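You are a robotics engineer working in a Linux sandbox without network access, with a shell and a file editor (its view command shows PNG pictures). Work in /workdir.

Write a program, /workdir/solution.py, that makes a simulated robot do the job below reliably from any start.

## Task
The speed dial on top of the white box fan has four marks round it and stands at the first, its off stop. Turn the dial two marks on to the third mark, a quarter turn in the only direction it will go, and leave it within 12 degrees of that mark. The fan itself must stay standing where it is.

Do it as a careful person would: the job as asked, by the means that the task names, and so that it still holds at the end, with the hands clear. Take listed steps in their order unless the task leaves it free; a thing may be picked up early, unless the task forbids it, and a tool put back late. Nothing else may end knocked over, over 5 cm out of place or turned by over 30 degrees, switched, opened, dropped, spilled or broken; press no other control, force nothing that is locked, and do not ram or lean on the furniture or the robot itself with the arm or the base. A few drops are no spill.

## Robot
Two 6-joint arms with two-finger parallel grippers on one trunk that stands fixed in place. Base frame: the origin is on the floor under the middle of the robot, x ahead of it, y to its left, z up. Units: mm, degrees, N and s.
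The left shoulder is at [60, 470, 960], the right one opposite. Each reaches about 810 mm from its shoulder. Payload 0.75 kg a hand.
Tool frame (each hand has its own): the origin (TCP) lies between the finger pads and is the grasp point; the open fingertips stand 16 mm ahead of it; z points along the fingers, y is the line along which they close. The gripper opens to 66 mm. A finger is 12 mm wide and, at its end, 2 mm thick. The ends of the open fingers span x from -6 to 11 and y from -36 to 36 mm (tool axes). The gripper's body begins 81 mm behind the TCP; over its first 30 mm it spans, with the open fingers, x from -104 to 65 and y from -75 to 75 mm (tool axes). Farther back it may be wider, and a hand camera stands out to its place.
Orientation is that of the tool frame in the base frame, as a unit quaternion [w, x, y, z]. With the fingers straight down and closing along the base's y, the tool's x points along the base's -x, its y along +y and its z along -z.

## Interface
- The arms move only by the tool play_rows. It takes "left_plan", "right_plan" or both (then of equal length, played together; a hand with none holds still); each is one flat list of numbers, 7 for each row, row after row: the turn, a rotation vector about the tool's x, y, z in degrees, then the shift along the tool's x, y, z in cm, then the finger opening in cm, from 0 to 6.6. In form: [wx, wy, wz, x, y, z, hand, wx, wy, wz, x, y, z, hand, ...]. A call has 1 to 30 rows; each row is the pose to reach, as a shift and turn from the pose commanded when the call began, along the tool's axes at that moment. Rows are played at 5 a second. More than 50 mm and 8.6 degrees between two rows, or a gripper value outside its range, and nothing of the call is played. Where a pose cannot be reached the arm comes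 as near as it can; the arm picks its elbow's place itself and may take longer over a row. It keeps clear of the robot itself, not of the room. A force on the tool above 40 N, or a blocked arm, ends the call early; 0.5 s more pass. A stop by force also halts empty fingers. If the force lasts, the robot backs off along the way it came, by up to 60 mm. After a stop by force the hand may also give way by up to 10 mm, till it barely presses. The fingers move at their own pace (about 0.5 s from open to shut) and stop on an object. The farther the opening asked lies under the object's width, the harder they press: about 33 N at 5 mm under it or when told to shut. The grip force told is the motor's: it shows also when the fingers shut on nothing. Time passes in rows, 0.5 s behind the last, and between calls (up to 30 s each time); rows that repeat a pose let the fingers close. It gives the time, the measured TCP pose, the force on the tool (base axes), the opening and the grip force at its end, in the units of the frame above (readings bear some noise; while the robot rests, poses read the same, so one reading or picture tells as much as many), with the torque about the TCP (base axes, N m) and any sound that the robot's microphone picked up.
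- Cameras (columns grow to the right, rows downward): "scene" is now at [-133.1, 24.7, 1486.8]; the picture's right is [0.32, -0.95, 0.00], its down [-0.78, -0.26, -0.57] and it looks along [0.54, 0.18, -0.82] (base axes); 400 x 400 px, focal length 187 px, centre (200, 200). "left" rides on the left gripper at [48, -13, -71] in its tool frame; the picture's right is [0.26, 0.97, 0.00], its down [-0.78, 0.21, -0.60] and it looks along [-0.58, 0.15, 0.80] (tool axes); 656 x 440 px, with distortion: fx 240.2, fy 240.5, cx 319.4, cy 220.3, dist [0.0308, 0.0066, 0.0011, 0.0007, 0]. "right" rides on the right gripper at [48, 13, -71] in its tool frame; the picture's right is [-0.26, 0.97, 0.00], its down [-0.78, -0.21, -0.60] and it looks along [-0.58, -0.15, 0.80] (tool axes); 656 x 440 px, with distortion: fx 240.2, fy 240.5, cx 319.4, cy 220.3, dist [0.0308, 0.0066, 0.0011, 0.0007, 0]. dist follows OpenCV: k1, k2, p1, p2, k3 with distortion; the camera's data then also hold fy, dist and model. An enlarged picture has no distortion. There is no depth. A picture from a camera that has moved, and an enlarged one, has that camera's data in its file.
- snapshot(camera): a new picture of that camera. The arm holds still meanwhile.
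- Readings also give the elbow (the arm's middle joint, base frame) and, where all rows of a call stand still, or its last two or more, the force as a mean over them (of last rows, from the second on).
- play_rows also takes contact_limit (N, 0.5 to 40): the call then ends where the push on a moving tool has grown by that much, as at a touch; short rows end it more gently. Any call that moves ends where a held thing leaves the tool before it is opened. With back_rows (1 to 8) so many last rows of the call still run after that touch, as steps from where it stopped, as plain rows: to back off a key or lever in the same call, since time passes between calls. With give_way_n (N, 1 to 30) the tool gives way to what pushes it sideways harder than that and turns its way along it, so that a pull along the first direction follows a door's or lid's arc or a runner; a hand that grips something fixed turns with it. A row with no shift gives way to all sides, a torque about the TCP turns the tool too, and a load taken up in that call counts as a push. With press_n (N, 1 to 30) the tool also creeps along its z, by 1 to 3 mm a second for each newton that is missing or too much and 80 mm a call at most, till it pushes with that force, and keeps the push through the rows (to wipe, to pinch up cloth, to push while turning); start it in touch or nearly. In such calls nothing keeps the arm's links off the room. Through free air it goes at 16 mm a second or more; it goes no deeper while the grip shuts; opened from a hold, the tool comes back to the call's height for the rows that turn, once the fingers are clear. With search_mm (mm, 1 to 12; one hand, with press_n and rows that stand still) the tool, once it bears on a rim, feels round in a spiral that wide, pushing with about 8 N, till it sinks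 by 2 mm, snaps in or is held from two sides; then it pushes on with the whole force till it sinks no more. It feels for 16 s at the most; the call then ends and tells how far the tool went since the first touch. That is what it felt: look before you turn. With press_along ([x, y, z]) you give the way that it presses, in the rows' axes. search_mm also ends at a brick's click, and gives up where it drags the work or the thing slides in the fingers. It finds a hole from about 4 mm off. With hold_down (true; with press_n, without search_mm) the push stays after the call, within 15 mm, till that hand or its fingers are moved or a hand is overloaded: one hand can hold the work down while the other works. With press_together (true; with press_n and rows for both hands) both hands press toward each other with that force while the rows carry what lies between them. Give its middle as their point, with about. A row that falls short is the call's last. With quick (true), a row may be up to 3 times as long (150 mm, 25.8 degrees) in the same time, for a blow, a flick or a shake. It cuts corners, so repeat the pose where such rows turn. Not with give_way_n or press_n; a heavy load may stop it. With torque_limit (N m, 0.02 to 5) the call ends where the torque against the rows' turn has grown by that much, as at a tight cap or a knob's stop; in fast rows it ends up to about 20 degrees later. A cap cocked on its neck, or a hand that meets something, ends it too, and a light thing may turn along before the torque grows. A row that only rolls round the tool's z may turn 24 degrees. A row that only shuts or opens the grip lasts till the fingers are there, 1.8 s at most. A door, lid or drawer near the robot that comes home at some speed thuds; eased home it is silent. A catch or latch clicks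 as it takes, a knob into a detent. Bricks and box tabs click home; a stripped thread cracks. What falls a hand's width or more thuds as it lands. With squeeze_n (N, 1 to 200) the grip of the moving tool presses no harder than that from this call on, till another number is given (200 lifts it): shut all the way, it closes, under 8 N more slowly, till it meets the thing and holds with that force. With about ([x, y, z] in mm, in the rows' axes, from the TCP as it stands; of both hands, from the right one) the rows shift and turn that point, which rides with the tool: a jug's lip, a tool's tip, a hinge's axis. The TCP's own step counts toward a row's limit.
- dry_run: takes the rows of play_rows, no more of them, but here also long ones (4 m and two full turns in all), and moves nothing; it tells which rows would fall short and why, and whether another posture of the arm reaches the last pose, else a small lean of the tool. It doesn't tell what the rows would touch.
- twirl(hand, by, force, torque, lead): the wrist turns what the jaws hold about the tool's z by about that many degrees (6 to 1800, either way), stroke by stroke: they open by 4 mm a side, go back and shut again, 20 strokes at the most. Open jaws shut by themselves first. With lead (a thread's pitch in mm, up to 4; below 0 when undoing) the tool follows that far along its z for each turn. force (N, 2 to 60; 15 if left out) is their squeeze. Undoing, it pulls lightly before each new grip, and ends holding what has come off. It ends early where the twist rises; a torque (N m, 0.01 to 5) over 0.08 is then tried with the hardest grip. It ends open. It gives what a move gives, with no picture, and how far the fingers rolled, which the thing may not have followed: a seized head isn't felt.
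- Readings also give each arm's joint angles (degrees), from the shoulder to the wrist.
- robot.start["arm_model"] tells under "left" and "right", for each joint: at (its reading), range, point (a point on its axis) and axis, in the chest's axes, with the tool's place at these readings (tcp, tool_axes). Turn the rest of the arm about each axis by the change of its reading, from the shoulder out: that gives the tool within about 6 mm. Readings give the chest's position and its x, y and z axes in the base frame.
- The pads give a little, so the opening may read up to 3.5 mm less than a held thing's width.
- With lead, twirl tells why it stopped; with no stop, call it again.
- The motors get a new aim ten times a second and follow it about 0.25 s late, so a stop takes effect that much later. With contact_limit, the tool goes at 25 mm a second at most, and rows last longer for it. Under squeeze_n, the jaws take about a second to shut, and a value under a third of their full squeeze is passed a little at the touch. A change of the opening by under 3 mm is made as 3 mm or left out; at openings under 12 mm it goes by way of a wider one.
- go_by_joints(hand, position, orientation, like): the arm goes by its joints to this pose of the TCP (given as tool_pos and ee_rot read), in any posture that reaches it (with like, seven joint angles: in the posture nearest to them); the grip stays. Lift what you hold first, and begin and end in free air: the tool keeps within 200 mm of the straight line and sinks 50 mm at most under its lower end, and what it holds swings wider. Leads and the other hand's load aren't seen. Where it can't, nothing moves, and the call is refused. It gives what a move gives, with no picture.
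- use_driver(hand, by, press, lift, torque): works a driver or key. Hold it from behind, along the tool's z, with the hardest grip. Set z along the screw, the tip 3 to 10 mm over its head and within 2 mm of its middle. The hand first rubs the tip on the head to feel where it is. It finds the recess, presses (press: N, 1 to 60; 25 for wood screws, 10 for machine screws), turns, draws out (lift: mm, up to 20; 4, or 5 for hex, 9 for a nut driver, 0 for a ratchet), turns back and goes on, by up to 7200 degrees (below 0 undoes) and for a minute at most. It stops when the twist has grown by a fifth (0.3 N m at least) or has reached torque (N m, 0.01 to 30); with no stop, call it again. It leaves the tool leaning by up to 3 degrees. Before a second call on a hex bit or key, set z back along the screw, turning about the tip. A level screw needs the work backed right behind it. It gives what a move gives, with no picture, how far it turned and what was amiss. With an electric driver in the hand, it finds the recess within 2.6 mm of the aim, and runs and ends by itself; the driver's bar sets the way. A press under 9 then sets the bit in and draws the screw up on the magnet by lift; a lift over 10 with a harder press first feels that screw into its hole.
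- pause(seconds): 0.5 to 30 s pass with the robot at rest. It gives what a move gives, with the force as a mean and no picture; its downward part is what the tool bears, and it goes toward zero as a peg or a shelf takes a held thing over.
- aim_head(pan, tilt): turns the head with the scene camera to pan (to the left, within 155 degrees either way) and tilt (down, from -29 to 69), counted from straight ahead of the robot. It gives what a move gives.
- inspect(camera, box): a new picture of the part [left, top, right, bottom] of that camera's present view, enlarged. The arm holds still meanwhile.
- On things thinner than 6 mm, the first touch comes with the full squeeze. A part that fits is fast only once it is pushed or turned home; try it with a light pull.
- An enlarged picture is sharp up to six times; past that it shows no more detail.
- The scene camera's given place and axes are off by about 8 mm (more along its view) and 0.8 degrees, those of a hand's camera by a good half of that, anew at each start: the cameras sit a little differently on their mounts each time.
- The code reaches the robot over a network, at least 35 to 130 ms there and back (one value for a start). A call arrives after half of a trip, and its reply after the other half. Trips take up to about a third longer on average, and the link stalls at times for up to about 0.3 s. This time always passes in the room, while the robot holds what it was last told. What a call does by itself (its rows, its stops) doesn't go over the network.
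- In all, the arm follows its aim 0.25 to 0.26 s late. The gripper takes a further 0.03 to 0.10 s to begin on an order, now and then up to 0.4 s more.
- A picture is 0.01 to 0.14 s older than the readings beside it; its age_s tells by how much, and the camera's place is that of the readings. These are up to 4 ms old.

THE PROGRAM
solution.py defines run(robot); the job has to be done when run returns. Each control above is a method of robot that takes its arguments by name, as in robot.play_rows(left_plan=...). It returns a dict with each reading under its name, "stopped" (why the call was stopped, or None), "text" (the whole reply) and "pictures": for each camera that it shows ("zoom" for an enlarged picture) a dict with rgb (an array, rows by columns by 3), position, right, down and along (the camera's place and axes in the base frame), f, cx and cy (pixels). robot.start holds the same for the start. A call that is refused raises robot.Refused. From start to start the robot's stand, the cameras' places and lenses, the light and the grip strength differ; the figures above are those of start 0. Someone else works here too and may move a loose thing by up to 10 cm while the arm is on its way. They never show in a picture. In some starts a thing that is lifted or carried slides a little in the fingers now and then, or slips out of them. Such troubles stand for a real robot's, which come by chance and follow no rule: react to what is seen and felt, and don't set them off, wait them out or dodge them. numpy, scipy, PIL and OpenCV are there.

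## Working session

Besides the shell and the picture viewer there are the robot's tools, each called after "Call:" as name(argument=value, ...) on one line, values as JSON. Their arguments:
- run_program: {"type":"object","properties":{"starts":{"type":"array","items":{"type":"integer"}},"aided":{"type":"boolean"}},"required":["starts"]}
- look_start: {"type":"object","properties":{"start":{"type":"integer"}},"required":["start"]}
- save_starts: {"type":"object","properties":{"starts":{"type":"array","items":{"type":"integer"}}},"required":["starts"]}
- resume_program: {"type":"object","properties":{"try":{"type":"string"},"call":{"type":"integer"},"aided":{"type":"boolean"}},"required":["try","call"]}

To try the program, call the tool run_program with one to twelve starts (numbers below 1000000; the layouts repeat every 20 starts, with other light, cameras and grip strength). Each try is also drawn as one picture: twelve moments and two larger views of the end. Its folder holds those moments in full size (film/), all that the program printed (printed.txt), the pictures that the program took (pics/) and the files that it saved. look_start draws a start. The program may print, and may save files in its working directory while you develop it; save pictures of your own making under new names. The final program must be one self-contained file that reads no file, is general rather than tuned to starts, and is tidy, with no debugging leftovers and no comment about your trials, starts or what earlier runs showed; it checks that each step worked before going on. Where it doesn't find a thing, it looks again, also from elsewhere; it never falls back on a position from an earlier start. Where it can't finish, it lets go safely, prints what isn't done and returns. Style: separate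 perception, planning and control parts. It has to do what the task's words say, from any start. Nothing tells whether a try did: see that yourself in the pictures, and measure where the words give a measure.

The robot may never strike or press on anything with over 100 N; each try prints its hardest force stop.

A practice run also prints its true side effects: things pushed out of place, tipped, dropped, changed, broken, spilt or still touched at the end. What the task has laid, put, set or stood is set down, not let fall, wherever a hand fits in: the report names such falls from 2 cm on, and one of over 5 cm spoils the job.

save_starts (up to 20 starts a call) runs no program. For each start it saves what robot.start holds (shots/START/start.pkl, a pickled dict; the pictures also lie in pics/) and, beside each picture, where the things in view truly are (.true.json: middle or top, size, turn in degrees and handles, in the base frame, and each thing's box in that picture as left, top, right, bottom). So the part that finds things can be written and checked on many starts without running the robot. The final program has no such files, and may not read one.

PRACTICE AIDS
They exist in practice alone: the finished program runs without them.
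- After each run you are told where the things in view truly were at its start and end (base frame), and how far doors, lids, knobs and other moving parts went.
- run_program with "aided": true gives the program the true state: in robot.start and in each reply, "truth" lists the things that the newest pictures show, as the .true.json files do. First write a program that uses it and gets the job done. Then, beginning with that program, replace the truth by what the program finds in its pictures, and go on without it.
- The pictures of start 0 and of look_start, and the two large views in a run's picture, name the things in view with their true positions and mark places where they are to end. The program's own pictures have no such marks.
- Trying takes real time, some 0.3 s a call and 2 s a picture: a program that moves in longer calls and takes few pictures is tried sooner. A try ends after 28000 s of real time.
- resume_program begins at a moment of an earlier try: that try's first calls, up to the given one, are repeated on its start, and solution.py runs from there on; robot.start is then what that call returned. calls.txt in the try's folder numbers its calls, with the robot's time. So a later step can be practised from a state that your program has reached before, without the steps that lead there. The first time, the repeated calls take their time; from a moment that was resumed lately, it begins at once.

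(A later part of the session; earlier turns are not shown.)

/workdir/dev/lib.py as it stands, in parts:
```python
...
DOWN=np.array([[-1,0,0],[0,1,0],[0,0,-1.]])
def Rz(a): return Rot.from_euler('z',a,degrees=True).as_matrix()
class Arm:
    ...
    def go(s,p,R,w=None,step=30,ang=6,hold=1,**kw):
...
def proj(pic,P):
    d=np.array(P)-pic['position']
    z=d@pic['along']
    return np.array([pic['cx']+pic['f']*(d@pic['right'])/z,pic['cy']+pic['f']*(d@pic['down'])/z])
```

```bash
cd /workdir; ls runs/002_start0 runs/002_start0/*/; cat runs/002_start0/calls.txt; grep -E "^go|times" runs/002_start0/printed.txt | cut -c1-330; head -30 runs/002_start0/printed.txt | cut -c1-400
```

```text
runs/002_start0:
calls.txt
film
film.png
pics
printed.txt
solution.py

runs/002_start0/film/:
00_0s.png
01_0s.png
02_1s.png
03_1s.png
04_6s.png
05_6s.png
06_11s.png
07_11s.png
08_17s.png
09_17s.png
10_17s.png
11_17s.png

runs/002_start0/pics/:
000_left.json
000_left.png
000_right.json
000_right.png
000_scene.json
000_scene.png
002_scene.json
002_scene.png
003_zoom.json
003_zoom.png
004_zoom.json
004_zoom.png
006_left.json
006_left.png
007_zoom.json
007_zoom.png
009_left.json
009_left.png
010_zoom.json
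010_zoom.png
013_left.json
013_left.png
014_zoom.json
014_zoom.png
016_left.json
016_left.png
017_zoom.json
017_zoom.png
019_left.json
019_left.png
021_zoom.json
021_zoom.png
024_left.json
024_left.png
025_zoom.json
025_zoom.png
1 1.2 s aim_head
2 1.2 s snapshot
3 1.3 s inspect
4 1.4 s inspect
5 3.5 s play_rows
6 3.6 s snapshot
7 3.7 s inspect
8 5.0 s play_rows
9 5.1 s snapshot
10 5.2 s inspect
11 6.3 s play_rows
12 6.4 s snapshot
13 6.5 s inspect
14 8.8 s play_rows
15 8.9 s snapshot
16 9.0 s inspect
17 11.3 s play_rows
18 11.4 s snapshot
19 11.4 s inspect
20 16.8 s play_rows
21 16.9 s snapshot
22 17.0 s inspect
4.00 times; it has an f, cx and cy of its own {'position': array([-120. ,   12.2, 1500.2]), 'right': array([ 0.1386, -0.9903,  0.    ]), 'down': array([-0.7112, -0.0996, -0.6959]), 'along': array([ 0.6892,  0.0965, -0.7182]), 'f': 747.7, 'cx': 216.0, 'cy': 208.0, 'age_s': 0.036, 'rgb': (400, 400, 3)}
8.00 times; it has an f, cx and cy of its own {'position': array([-120. ,   12.2, 1500.3]), 'right': array([ 0.1386, -0.9903,  0.    ]), 'down': array([-0.7112, -0.0996, -0.6959]), 'along': array([ 0.6892,  0.0965, -0.7182]), 'f': 1495.3, 'cx': 232.0, 'cy': 216.0, 'age_s': 0.03, 'rgb': (400, 400, 3)}
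go [445. 136. 968.] err [-0.1  1.8  1.2] [ 0.1 -0.1  0.1] F [-16.3, 15.9, -6.5] T [-0.24, -0.26, -0.07] w 66.0 J [40.8, 31.8, 0.0, 61.0, -0.1, 87.2, 40.9] None []
2.48 times; it has an f, cx and cy of its own {'position': array([ 397.3,  124.8, 1040.5]), 'right': array([-2.566e-01,  9.665e-01,  6.000e-04]), 'down': array([0.7752, 0.2053, 0.5974]), 'along': array([ 0.5772,  0.1538, -0.802 ]), 'f': 596.3, 'cx': 431.8, 'cy': 291.2, 'age_s': 0.034, 'rgb': (444, 656, 3)}
go [485. 126. 918.] err [-2.3 -0.2  2.2] [0.2 0.  0.1] F [-19.5, 15.9, -3.1] T [0.12, 0.27, 0.02] w 66.0 J [39.2, 42.4, 0.0, 51.7, -0.1, 86.0, 39.3] None []
2.48 times; it has an f, cx and cy of its own {'position': array([435. , 112.7, 991.5]), 'right': array([-0.2569,  0.9664,  0.003 ]), 'down': array([0.7764, 0.2046, 0.5962]), 'along': array([ 0.5756,  0.1555, -0.8029]), 'f': 596.3, 'cx': 395.1, 'cy': 306.0, 'age_s': 0.039, 'rgb': (444, 656, 3)}
go [515. 116. 888.] err [-0.8 -1.3  1. ] [ 0.  -0.2  0.2] F [-25.8, 19.1, -3.6] T [-0.24, -0.3, 0.04] w 66.0 J [38.1, 53.4, 0.0, 37.1, -0.1, 89.4, 38.2] None []
2.49 times; it has an f, cx and cy of its own {'position': array([466.6, 102. , 960.7]), 'right': array([-2.581e-01,  9.662e-01, -5.000e-04]), 'down': array([0.774 , 0.207 , 0.5983]), 'along': array([ 0.5782,  0.154 , -0.8013]), 'f': 597.6, 'cx': 324.1, 'cy': 355.0, 'age_s': 0.044, 'rgb': (444, 656, 3)}
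go [515. 116. 888.] err [ 0.5 -1.5 -0.7] [ 0.1 -0.1  0.3] F [11.2, -9.8, 3.3] T [0.29, 0.21, 0.02] w 66.0 J [38.0, 54.0, 0.0, 36.2, -0.2, 89.8, -6.7] None []
2.49 times; it has an f, cx and cy of its own {'position': array([472.5, 139.1, 958.7]), 'right': array([0.4988, 0.8667, 0.0022]), 'down': array([ 0.6946, -0.4013,  0.597 ]), 'along': array([ 0.5183, -0.2963, -0.8022]), 'f': 598.1, 'cx': 324.1, 'cy': 360.0, 'age_s': 0.02, 'rgb': (444, 656, 3)}
go [515. 116. 888.] err [ 0.1 -0.9 -1.7] [0.2 0.  0.2] F [-21.9, 16.4, -4.2] T [-0.24, -0.27, 0.04] w 66.0 J [38.0, 54.0, 0.0, 36.4, -0.2, 89.8, -51.8] None []
2.49 times; it has an f, cx and cy of its own {'position': array([502.5, 162.9, 958.2]), 'right': array([ 9.658e-01,  2.592e-01, -9.000e-04]), 'down': array([ 0.2091, -0.7771,  0.5937]), 'along': array([ 0.1532, -0.5735, -0.8047]), 'f': 597.6, 'cx': 329.1, 'cy': 355.0, 'age_s': 0.019, 'rgb': (444, 656, 3)}
go [515. 116. 888.] err [ 0.4 -0.4 -2.5] [ 0.4  0.  -0.3] F [-10.3, 8.7, -0.9] T [-0.16, -0.14, -0.05] w 66.0 J [38.0, 54.0, 0.0, 36.5, -0.2, 89.7, 82.6] None []
2.49 times; it has an f, cx and cy of its own {'position': array([490.3,  72. , 957.1]), 'right': array([-0.861 ,  0.5085,  0.0044]), 'down': array([0.4091, 0.6876, 0.5999]), 'along': array([ 0.302 ,  0.5184, -0.8001]), 'f': 597.6, 'cx': 326.6, 'cy': 347.7, 'age_s': 0.016, 'rgb': (444, 656, 3)}
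[{'name': 'fan speed dial', 'centre': [515.0, 116.0, 848.0], 'handles': [[515.0, 116.0, 855.0]], 'moves': 'turns', 'axis': [0.0, 0.0, -1.0], 'pivot': [515.0, 116.0, 837.0], 'now': 0.0, 'shut_open': [0.0, 135.0]}]
t: 1.2
left_tool_pos: [411.1, 303.3, 1055.2]
left_ee_rot: [-0.004, 0.0, 1.0, 0.003]
left_force: [6.6, -3.6, 4.5]
left_torque: [0.22, 0.34, -0.01]
left_gripper_width: 66.0
left_gripper_force: 0.0
left_joint angles: [25.4, 6.0, 0.0, 83.5, -0.1, 91.1, 25.4]
left_elbow: [142.1, 430.9, 1252.1]
right_tool_pos: [353.1, -33.3, 1019.6]
right_ee_rot: [-0.004, -0.001, 1.0, -0.006]
right_force: [-6.2, -7.9, -5.0]
right_torque: [0.18, -0.26, -0.03]
right_gripper_width: 66.0
right_gripper_force: 0.1
right_joint angles: [56.2, 39.3, 0.0, 38.3, 0.0, 103.3, 56.0]
right_elbow: [190.9, -274.0, 1155.0]
chest position: [-0.0, -0.2, 960.1]
chest axes: [[1.0, 0.0, 0.0], [0.0, 1.0, 0.0], [0.0, 0.0, 1.0]]
head pan, tilt: [8.0, 45.9] []
taken
4.00 times; it has an f, cx and cy of its own {'position': array([-120. ,   12.2, 1500.2]), 'right': array([ 0.1386, -0.9903,  0.    ]), 'down': array([-0.7112, -0.0996, -0.6959]), 'along': array([ 0.6892,  0.0965, -0.7182]), 'f': 747.7, 'cx': 216.0, 'cy': 208.0, 'age_s': 0.036, 'rgb': (400, 400, 3)}
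8.00 times; it has an f, cx and cy of its own {'position': array([-120. ,   12.2, 1500.3]), 'right': array([ 0.1386, -0.9903,  0.    ]), 'down': array([-0.7112, -0.0996, -0.6959]), 'along': array([ 0.6892,  0.0965, -0.7182]), 'f': 1495.3, 'cx': 232.0, 'cy': 216.0, 'age_s': 0.03, 'rgb': (400, 400, 3)}
go [445. 136. 968.] err [-0.1  1.8  1.2] [ 0.1 -0.1  0.1] F [-16.3, 15.9, -6.5] T [-0.24, -0.26, -0.07] w 66.0 J [40.8, 31.8, 0.0, 61.0, -0.1, 87.2, 40.9] None []
t: 3.5
left_tool_pos: [444.9, 137.8, 969.2]
left_ee_rot: [0.001, -0.001, 1.0, 0.001]
left_force: [-16.3, 15.9, -6.5]
left_torque: [-0.24, -0.26, -0.07]
```

View /workdir/runs/002_start0/film.png

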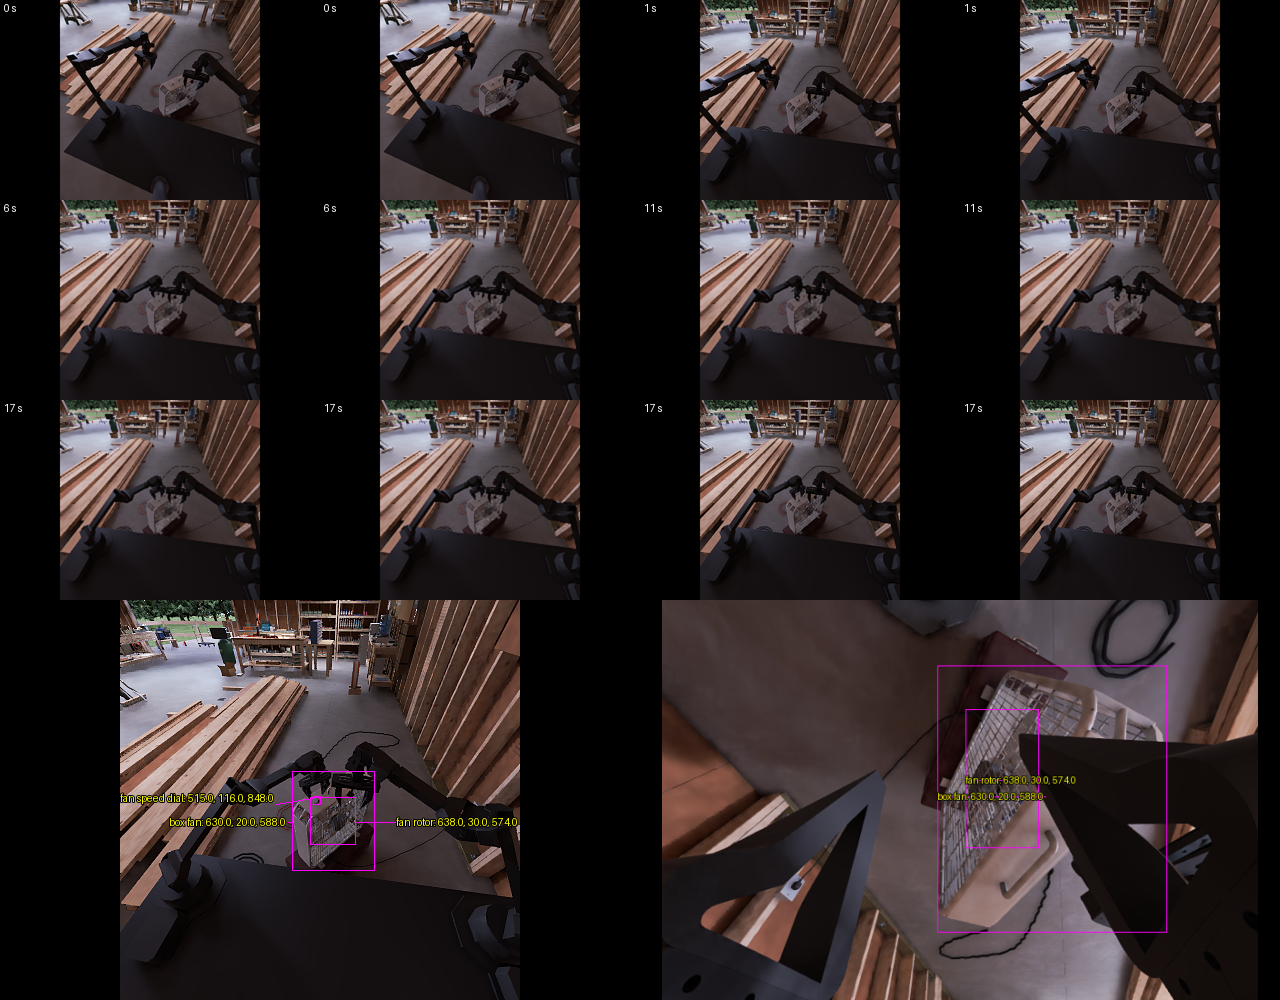

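```bash
cd /workdir; cat > dev/mont.py <<'E'
import sys,cv2,numpy as np
out,cols=sys.argv[1],int(sys.argv[2]); fs=sys.argv[3:]
ims=[cv2.imread(f) for f in fs]
H=max(i.shape[0] for i in ims);W=max(i.shape[1] for i in ims)
rows=(len(ims)+cols-1)//cols
M=np.zeros((rows*H,cols*W,3),np.uint8)
for k,(i,f) in enumerate(zip(ims,fs)):
    i=i.copy();cv2.putText(i,f[-28:],(3,14),0,0.45,(0,255,255),1)
    M[k//cols*H:k//cols*H+i.shape[0],k%cols*W:k%cols*W+i.shape[1]]=i
if M.shape[1]>2000: M=cv2.resize(M,None,fx=2000/M.shape[1],fy=2000/M.shape[1],interpolation=cv2.INTER_AREA)
cv2.imwrite(out,M)
E
P=runs/002_start0/pics; python3 dev/mont.py dev/m0.png 2 $P/003_zoom.png $P/004_zoom.png;  python3 dev/mont.py dev/m1.png 2 $P/006_left.png $P/007_zoom.png $P/009_left.png $P/010_zoom.png $P/013_left.png $P/014_zoom.png; python3 dev/mont.py dev/m2.png 2 $P/016_left.png $P/017_zoom.png $P/019_left.png $P/021_zoom.png $P/024_left.png $P/025_zoom.png
```

```text
(no output)
```

View /workdir/dev/m0.png

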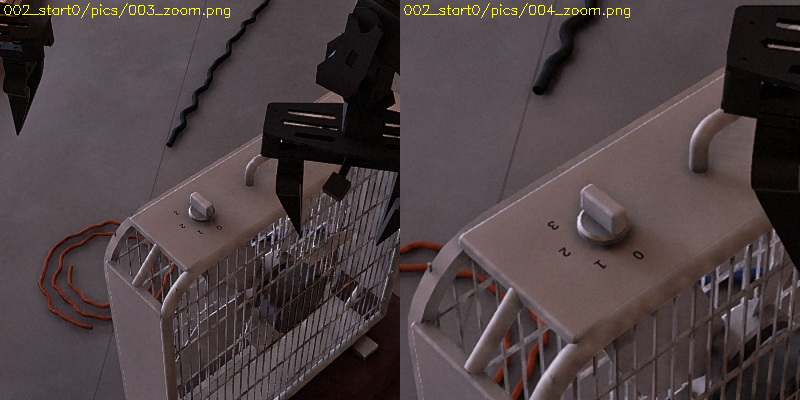

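View /workdir/dev/m1.png

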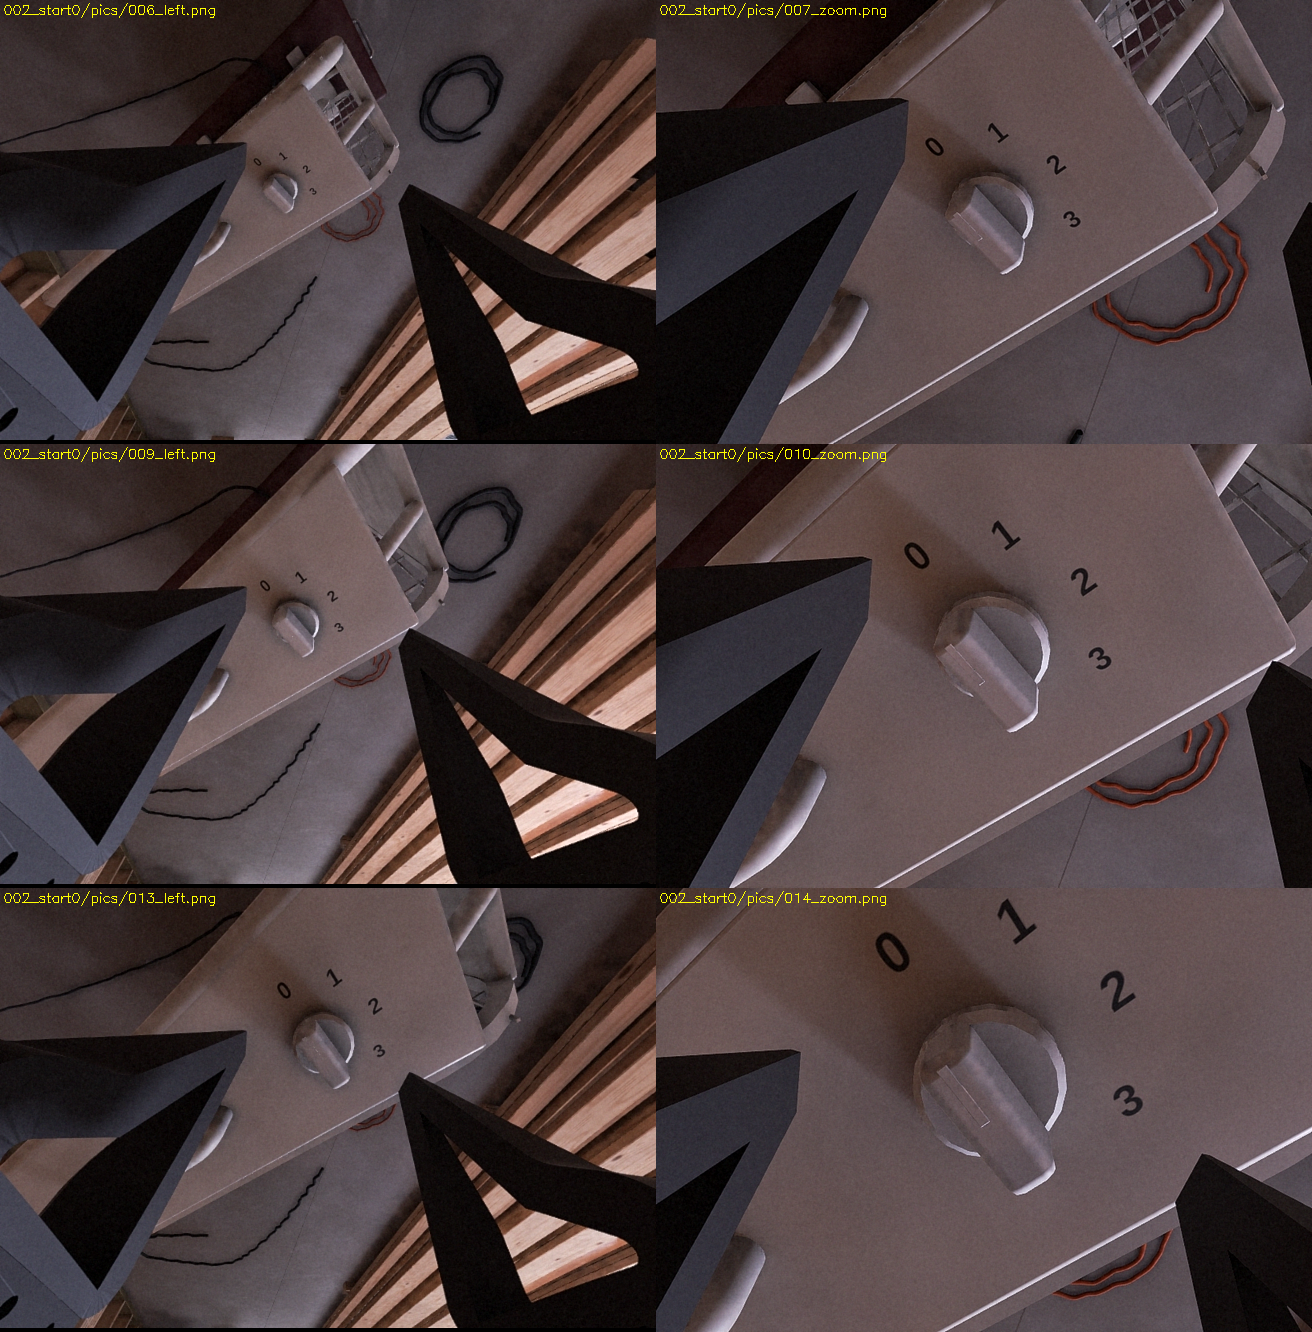

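View /workdir/dev/m2.png

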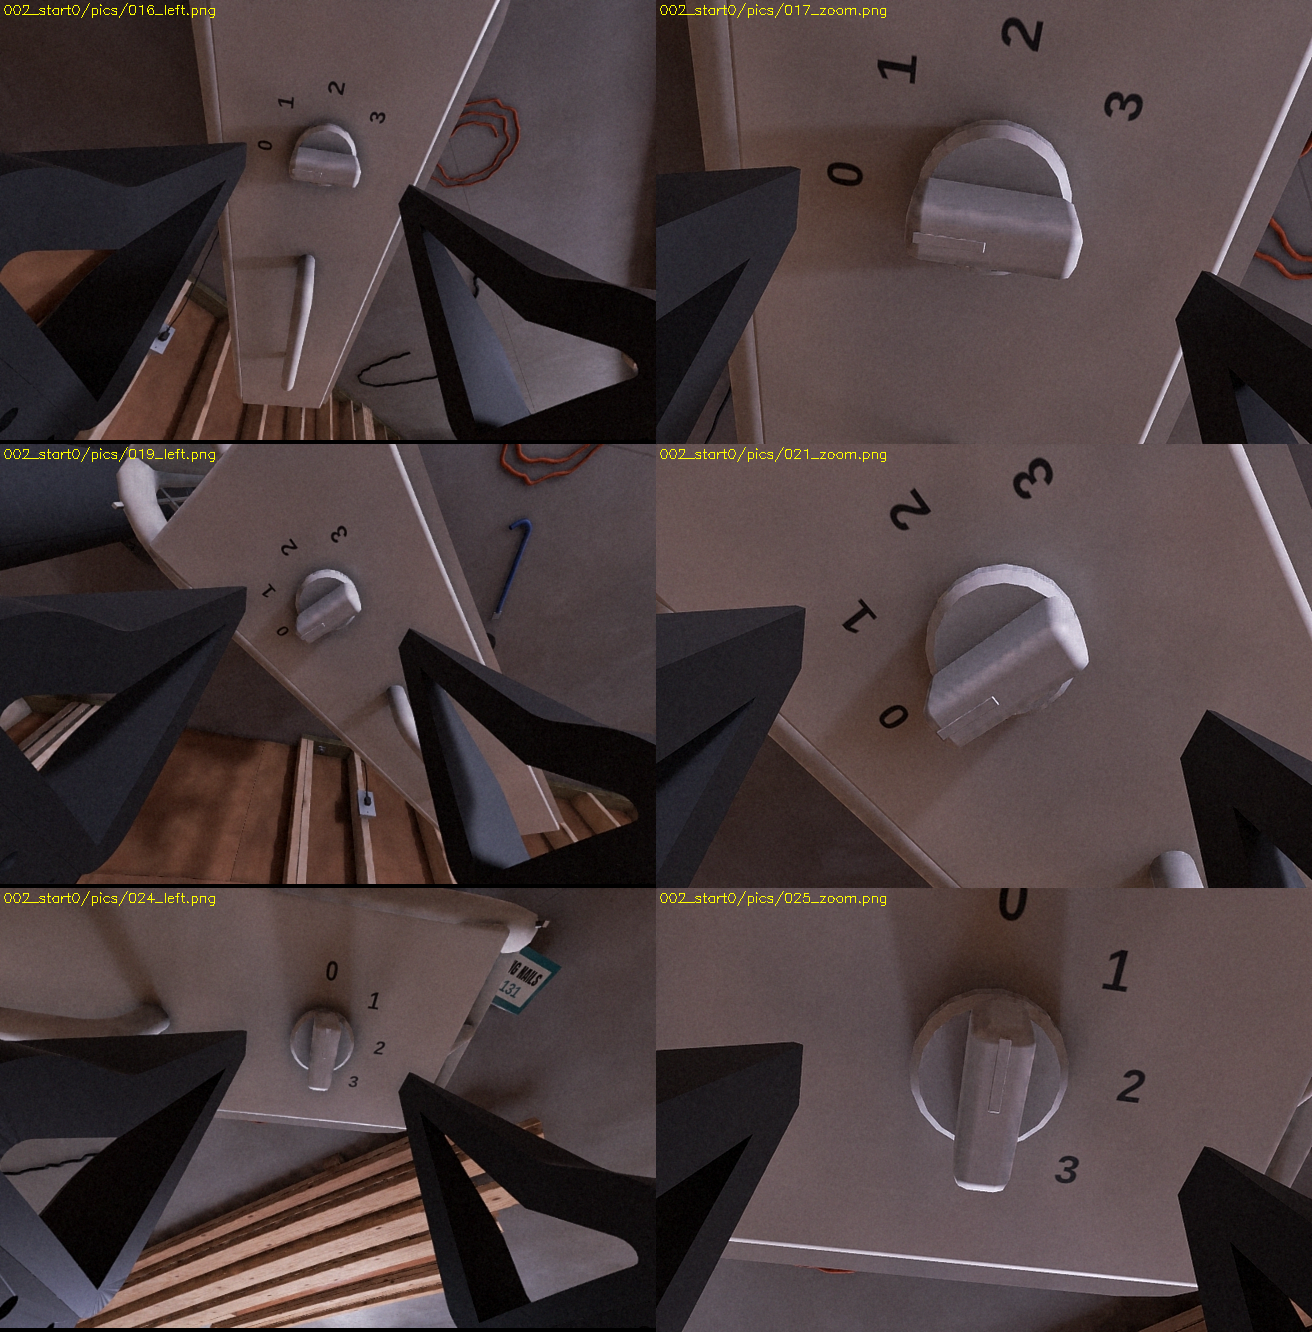

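```bash
cd /workdir; cat > dev/io_.py <<'E'
import json,cv2,numpy as np
def load(path):
    path=path[:-4] if path.endswith('.png') else path
    d=json.load(open(path+'.json'))
    for k in ('position','right','down','along','dist'):
        if k in d: d[k]=np.array(d[k],float)
    d['rgb']=cv2.imread(path+'.png')[:,:,::-1].copy()
    return d
E
cat > dev/rect0.py <<'E'
import sys; sys.path.insert(0,'dev')
from io_ import *
P='runs/002_start0/pics/'
out=[]
for n in ['004_zoom','007_zoom','010_zoom','014_zoom','017_zoom','021_zoom','025_zoom']:
    p=load(P+n); print(n,{k:v for k,v in p.items() if k!='rgb'})
    R=np.array([p['right'],p['down'],p['along']])
    K=np.array([[p['f'],0,p['cx']],[0,p['f'],p['cy']],[0,0,1]])
    s=0.3;N=440
    # pixel (u,v)-> x=515+(u-N/2)s, y=116-(v-N/2)s
    A=np.array([[s,0,515-N/2*s-p['position'][0]],[0,-s,116+N/2*s-p['position'][1]],[0,0,837-p['position'][2]]])
    im=cv2.warpPerspective(p['rgb'],K@R@A,(N,N),flags=cv2.WARP_INVERSE_MAP|cv2.INTER_CUBIC)
    im=cv2.convertScaleAbs(im,alpha=1.6)
    cv2.drawMarker(im,(N//2,N//2),(0,255,0))
    out.append(im)
out.append(out[0]*0)
cv2.imwrite('dev/m0.png',np.vstack([np.hstack(out[:4]),np.hstack(out[4:])])[:,:,::-1])
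E
python3 dev/rect0.py | cut -c1-300
python3 - <<'E'
import numpy as np
for D in [(515,116),(515,16),(565,66)]:
  for sy in (470,-470):
    r=np.hypot(D[0]-60,D[1]-sy)
    print(D,sy,round(r),round(np.degrees(np.arctan2(D[1]-sy,D[0]-60))),[(a,round(np.hypot(r-209*np.sin(np.radians(a)),852-960+209*np.cos(np.radians(a))))) for a in (0,5,10,13,15,17,20,25,30,45)])
E
```

```text
004_zoom {'position': array([-120. ,   12.2, 1500.3]), 'right': array([ 0.1386, -0.9903,  0.    ]), 'down': array([-0.7112, -0.0996, -0.6959]), 'along': array([ 0.6892,  0.0965, -0.7182]), 'f': 1495.3, 'cx': 232.0, 'cy': 216.0, 'age_s': 0.03}
007_zoom {'position': array([ 397.3,  124.8, 1040.5]), 'right': array([-2.566e-01,  9.665e-01,  6.000e-04]), 'down': array([0.7752, 0.2053, 0.5974]), 'along': array([ 0.5772,  0.1538, -0.802 ]), 'f': 596.3, 'cx': 431.8, 'cy': 291.2, 'age_s': 0.034}
010_zoom {'position': array([435. , 112.7, 991.5]), 'right': array([-0.2569,  0.9664,  0.003 ]), 'down': array([0.7764, 0.2046, 0.5962]), 'along': array([ 0.5756,  0.1555, -0.8029]), 'f': 596.3, 'cx': 395.1, 'cy': 306.0, 'age_s': 0.039}
014_zoom {'position': array([466.6, 102. , 960.7]), 'right': array([-2.581e-01,  9.662e-01, -5.000e-04]), 'down': array([0.774 , 0.207 , 0.5983]), 'along': array([ 0.5782,  0.154 , -0.8013]), 'f': 597.6, 'cx': 324.1, 'cy': 355.0, 'age_s': 0.044}
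017_zoom {'position': array([472.5, 139.1, 958.7]), 'right': array([0.4988, 0.8667, 0.0022]), 'down': array([ 0.6946, -0.4013,  0.597 ]), 'along': array([ 0.5183, -0.2963, -0.8022]), 'f': 598.1, 'cx': 324.1, 'cy': 360.0, 'age_s': 0.02}
021_zoom {'position': array([502.5, 162.9, 958.2]), 'right': array([ 9.658e-01,  2.592e-01, -9.000e-04]), 'down': array([ 0.2091, -0.7771,  0.5937]), 'along': array([ 0.1532, -0.5735, -0.8047]), 'f': 597.6, 'cx': 329.1, 'cy': 355.0, 'age_s': 0.019}
025_zoom {'position': array([490.3,  72. , 957.1]), 'right': array([-0.861 ,  0.5085,  0.0044]), 'down': array([0.4091, 0.6876, 0.5999]), 'along': array([ 0.302 ,  0.5184, -0.8001]), 'f': 597.6, 'cx': 326.6, 'cy': 347.7, 'age_s': 0.016}
(515, 116) 470 576 -38 [(0, 585), (5, 567), (10, 549), (13, 538), (15, 531), (17, 524), (20, 513), (25, 495), (30, 478), (45, 431)]
(515, 116) -470 742 52 [(0, 749), (5, 731), (10, 712), (13, 701), (15, 694), (17, 687), (20, 676), (25, 659), (30, 642), (45, 595)]
(515, 16) 470 643 -45 [(0, 651), (5, 633), (10, 614), (13, 603), (15, 596), (17, 589), (20, 578), (25, 560), (30, 543), (45, 497)]
(515, 16) -470 666 47 [(0, 673), (5, 655), (10, 637), (13, 626), (15, 619), (17, 612), (20, 601), (25, 583), (30, 566), (45, 519)]
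(565, 66) 470 647 -39 [(0, 655), (5, 636), (10, 618), (13, 607), (15, 600), (17, 593), (20, 582), (25, 564), (30, 547), (45, 501)]
(565, 66) -470 736 47 [(0, 743), (5, 725), (10, 707), (13, 696), (15, 689), (17, 682), (20, 671), (25, 653), (30, 636), (45, 590)]
```

View /workdir/dev/m0.png

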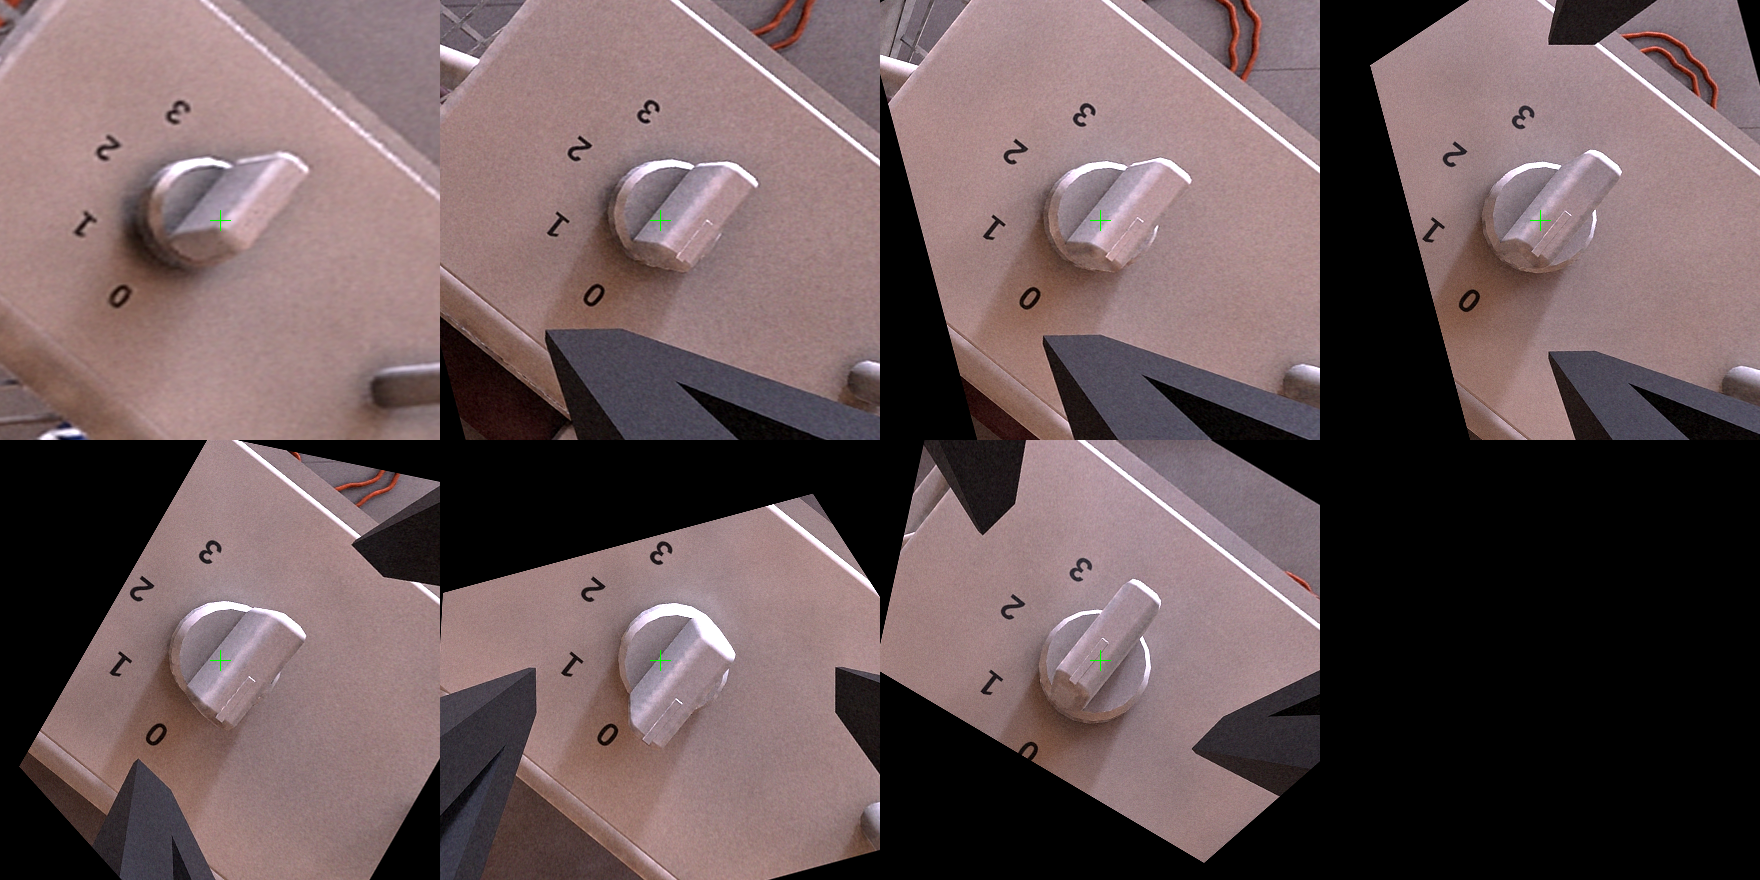

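```bash
cd /workdir; cat dev/lib.py > solution.py; cat >> solution.py <<'E'
def frame(z,xdir):
    y=np.cross(z,xdir);y/=np.linalg.norm(y);return np.column_stack([np.cross(y,z),y,z])
def run(robot):
    L=Arm(robot,'left');Rr=Arm(robot,'right')
    log=[]
    def shot(tag,o,last=None):
        pic=o['pictures'].get('zoom') or list(o['pictures'].values())[0]
        log.append(dict(tag=tag,pic=pic,state={k:v for k,v in (last or {}).items() if k not in('pictures','text')},D=D))
    L.go([330,300,1100],DOWN);Rr.go([330,-300,1100],DOWN)
    robot.aim_head(pan=0,tilt=45)
    o=robot.snapshot(camera='scene')
    D=np.array([t for t in o['truth'] if 'dial' in t['name']][0]['pivot'])
    shot('scene',o)
    u=proj(o['pictures']['scene'],D)
    shot('scenezoom',robot.inspect(camera='scene',box=[int(u[0]-33),int(u[1]-33),int(u[0]+34),int(u[1]+34)]))
    rad=D-[60,470,0];rad[2]=0;r=np.linalg.norm(rad);rad/=r
    lean=np.radians(0 if r<600 else 19)
    z=rad*np.sin(lean)+np.array([0,0,-np.cos(lean)])
    for back,yaw,w in [(130,50,6.6),(45,50,6.6),(45,50,2.6),(45,5,2.6),(45,-40,2.6)]:
        R=frame(z,Rz(yaw)@[-1,0,0])
        p=D+[0,0,16]-z*(11+back)
        if back>100: L.go((L.p+p)/2+[0,0,30],Rot.from_matrix([L.R,R]).mean().as_matrix())
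        last=L.go(p,R,w=w,hold=3)
        print([l for l in last['text'].split('\n') if not l.startswith(('left_','right_','chest','head','t:'))])
        if back>100 or w<3 and yaw==50: shot(f'full{back}_{yaw}_{w}',robot.snapshot(camera='left'),last)
        shot(f'zoom{back}_{yaw}_{w}',robot.inspect(camera='left',box=[170,70,470,270]),last)
    pickle.dump(log,open('log.pkl','wb'))
E
```

```text
(no output)
```

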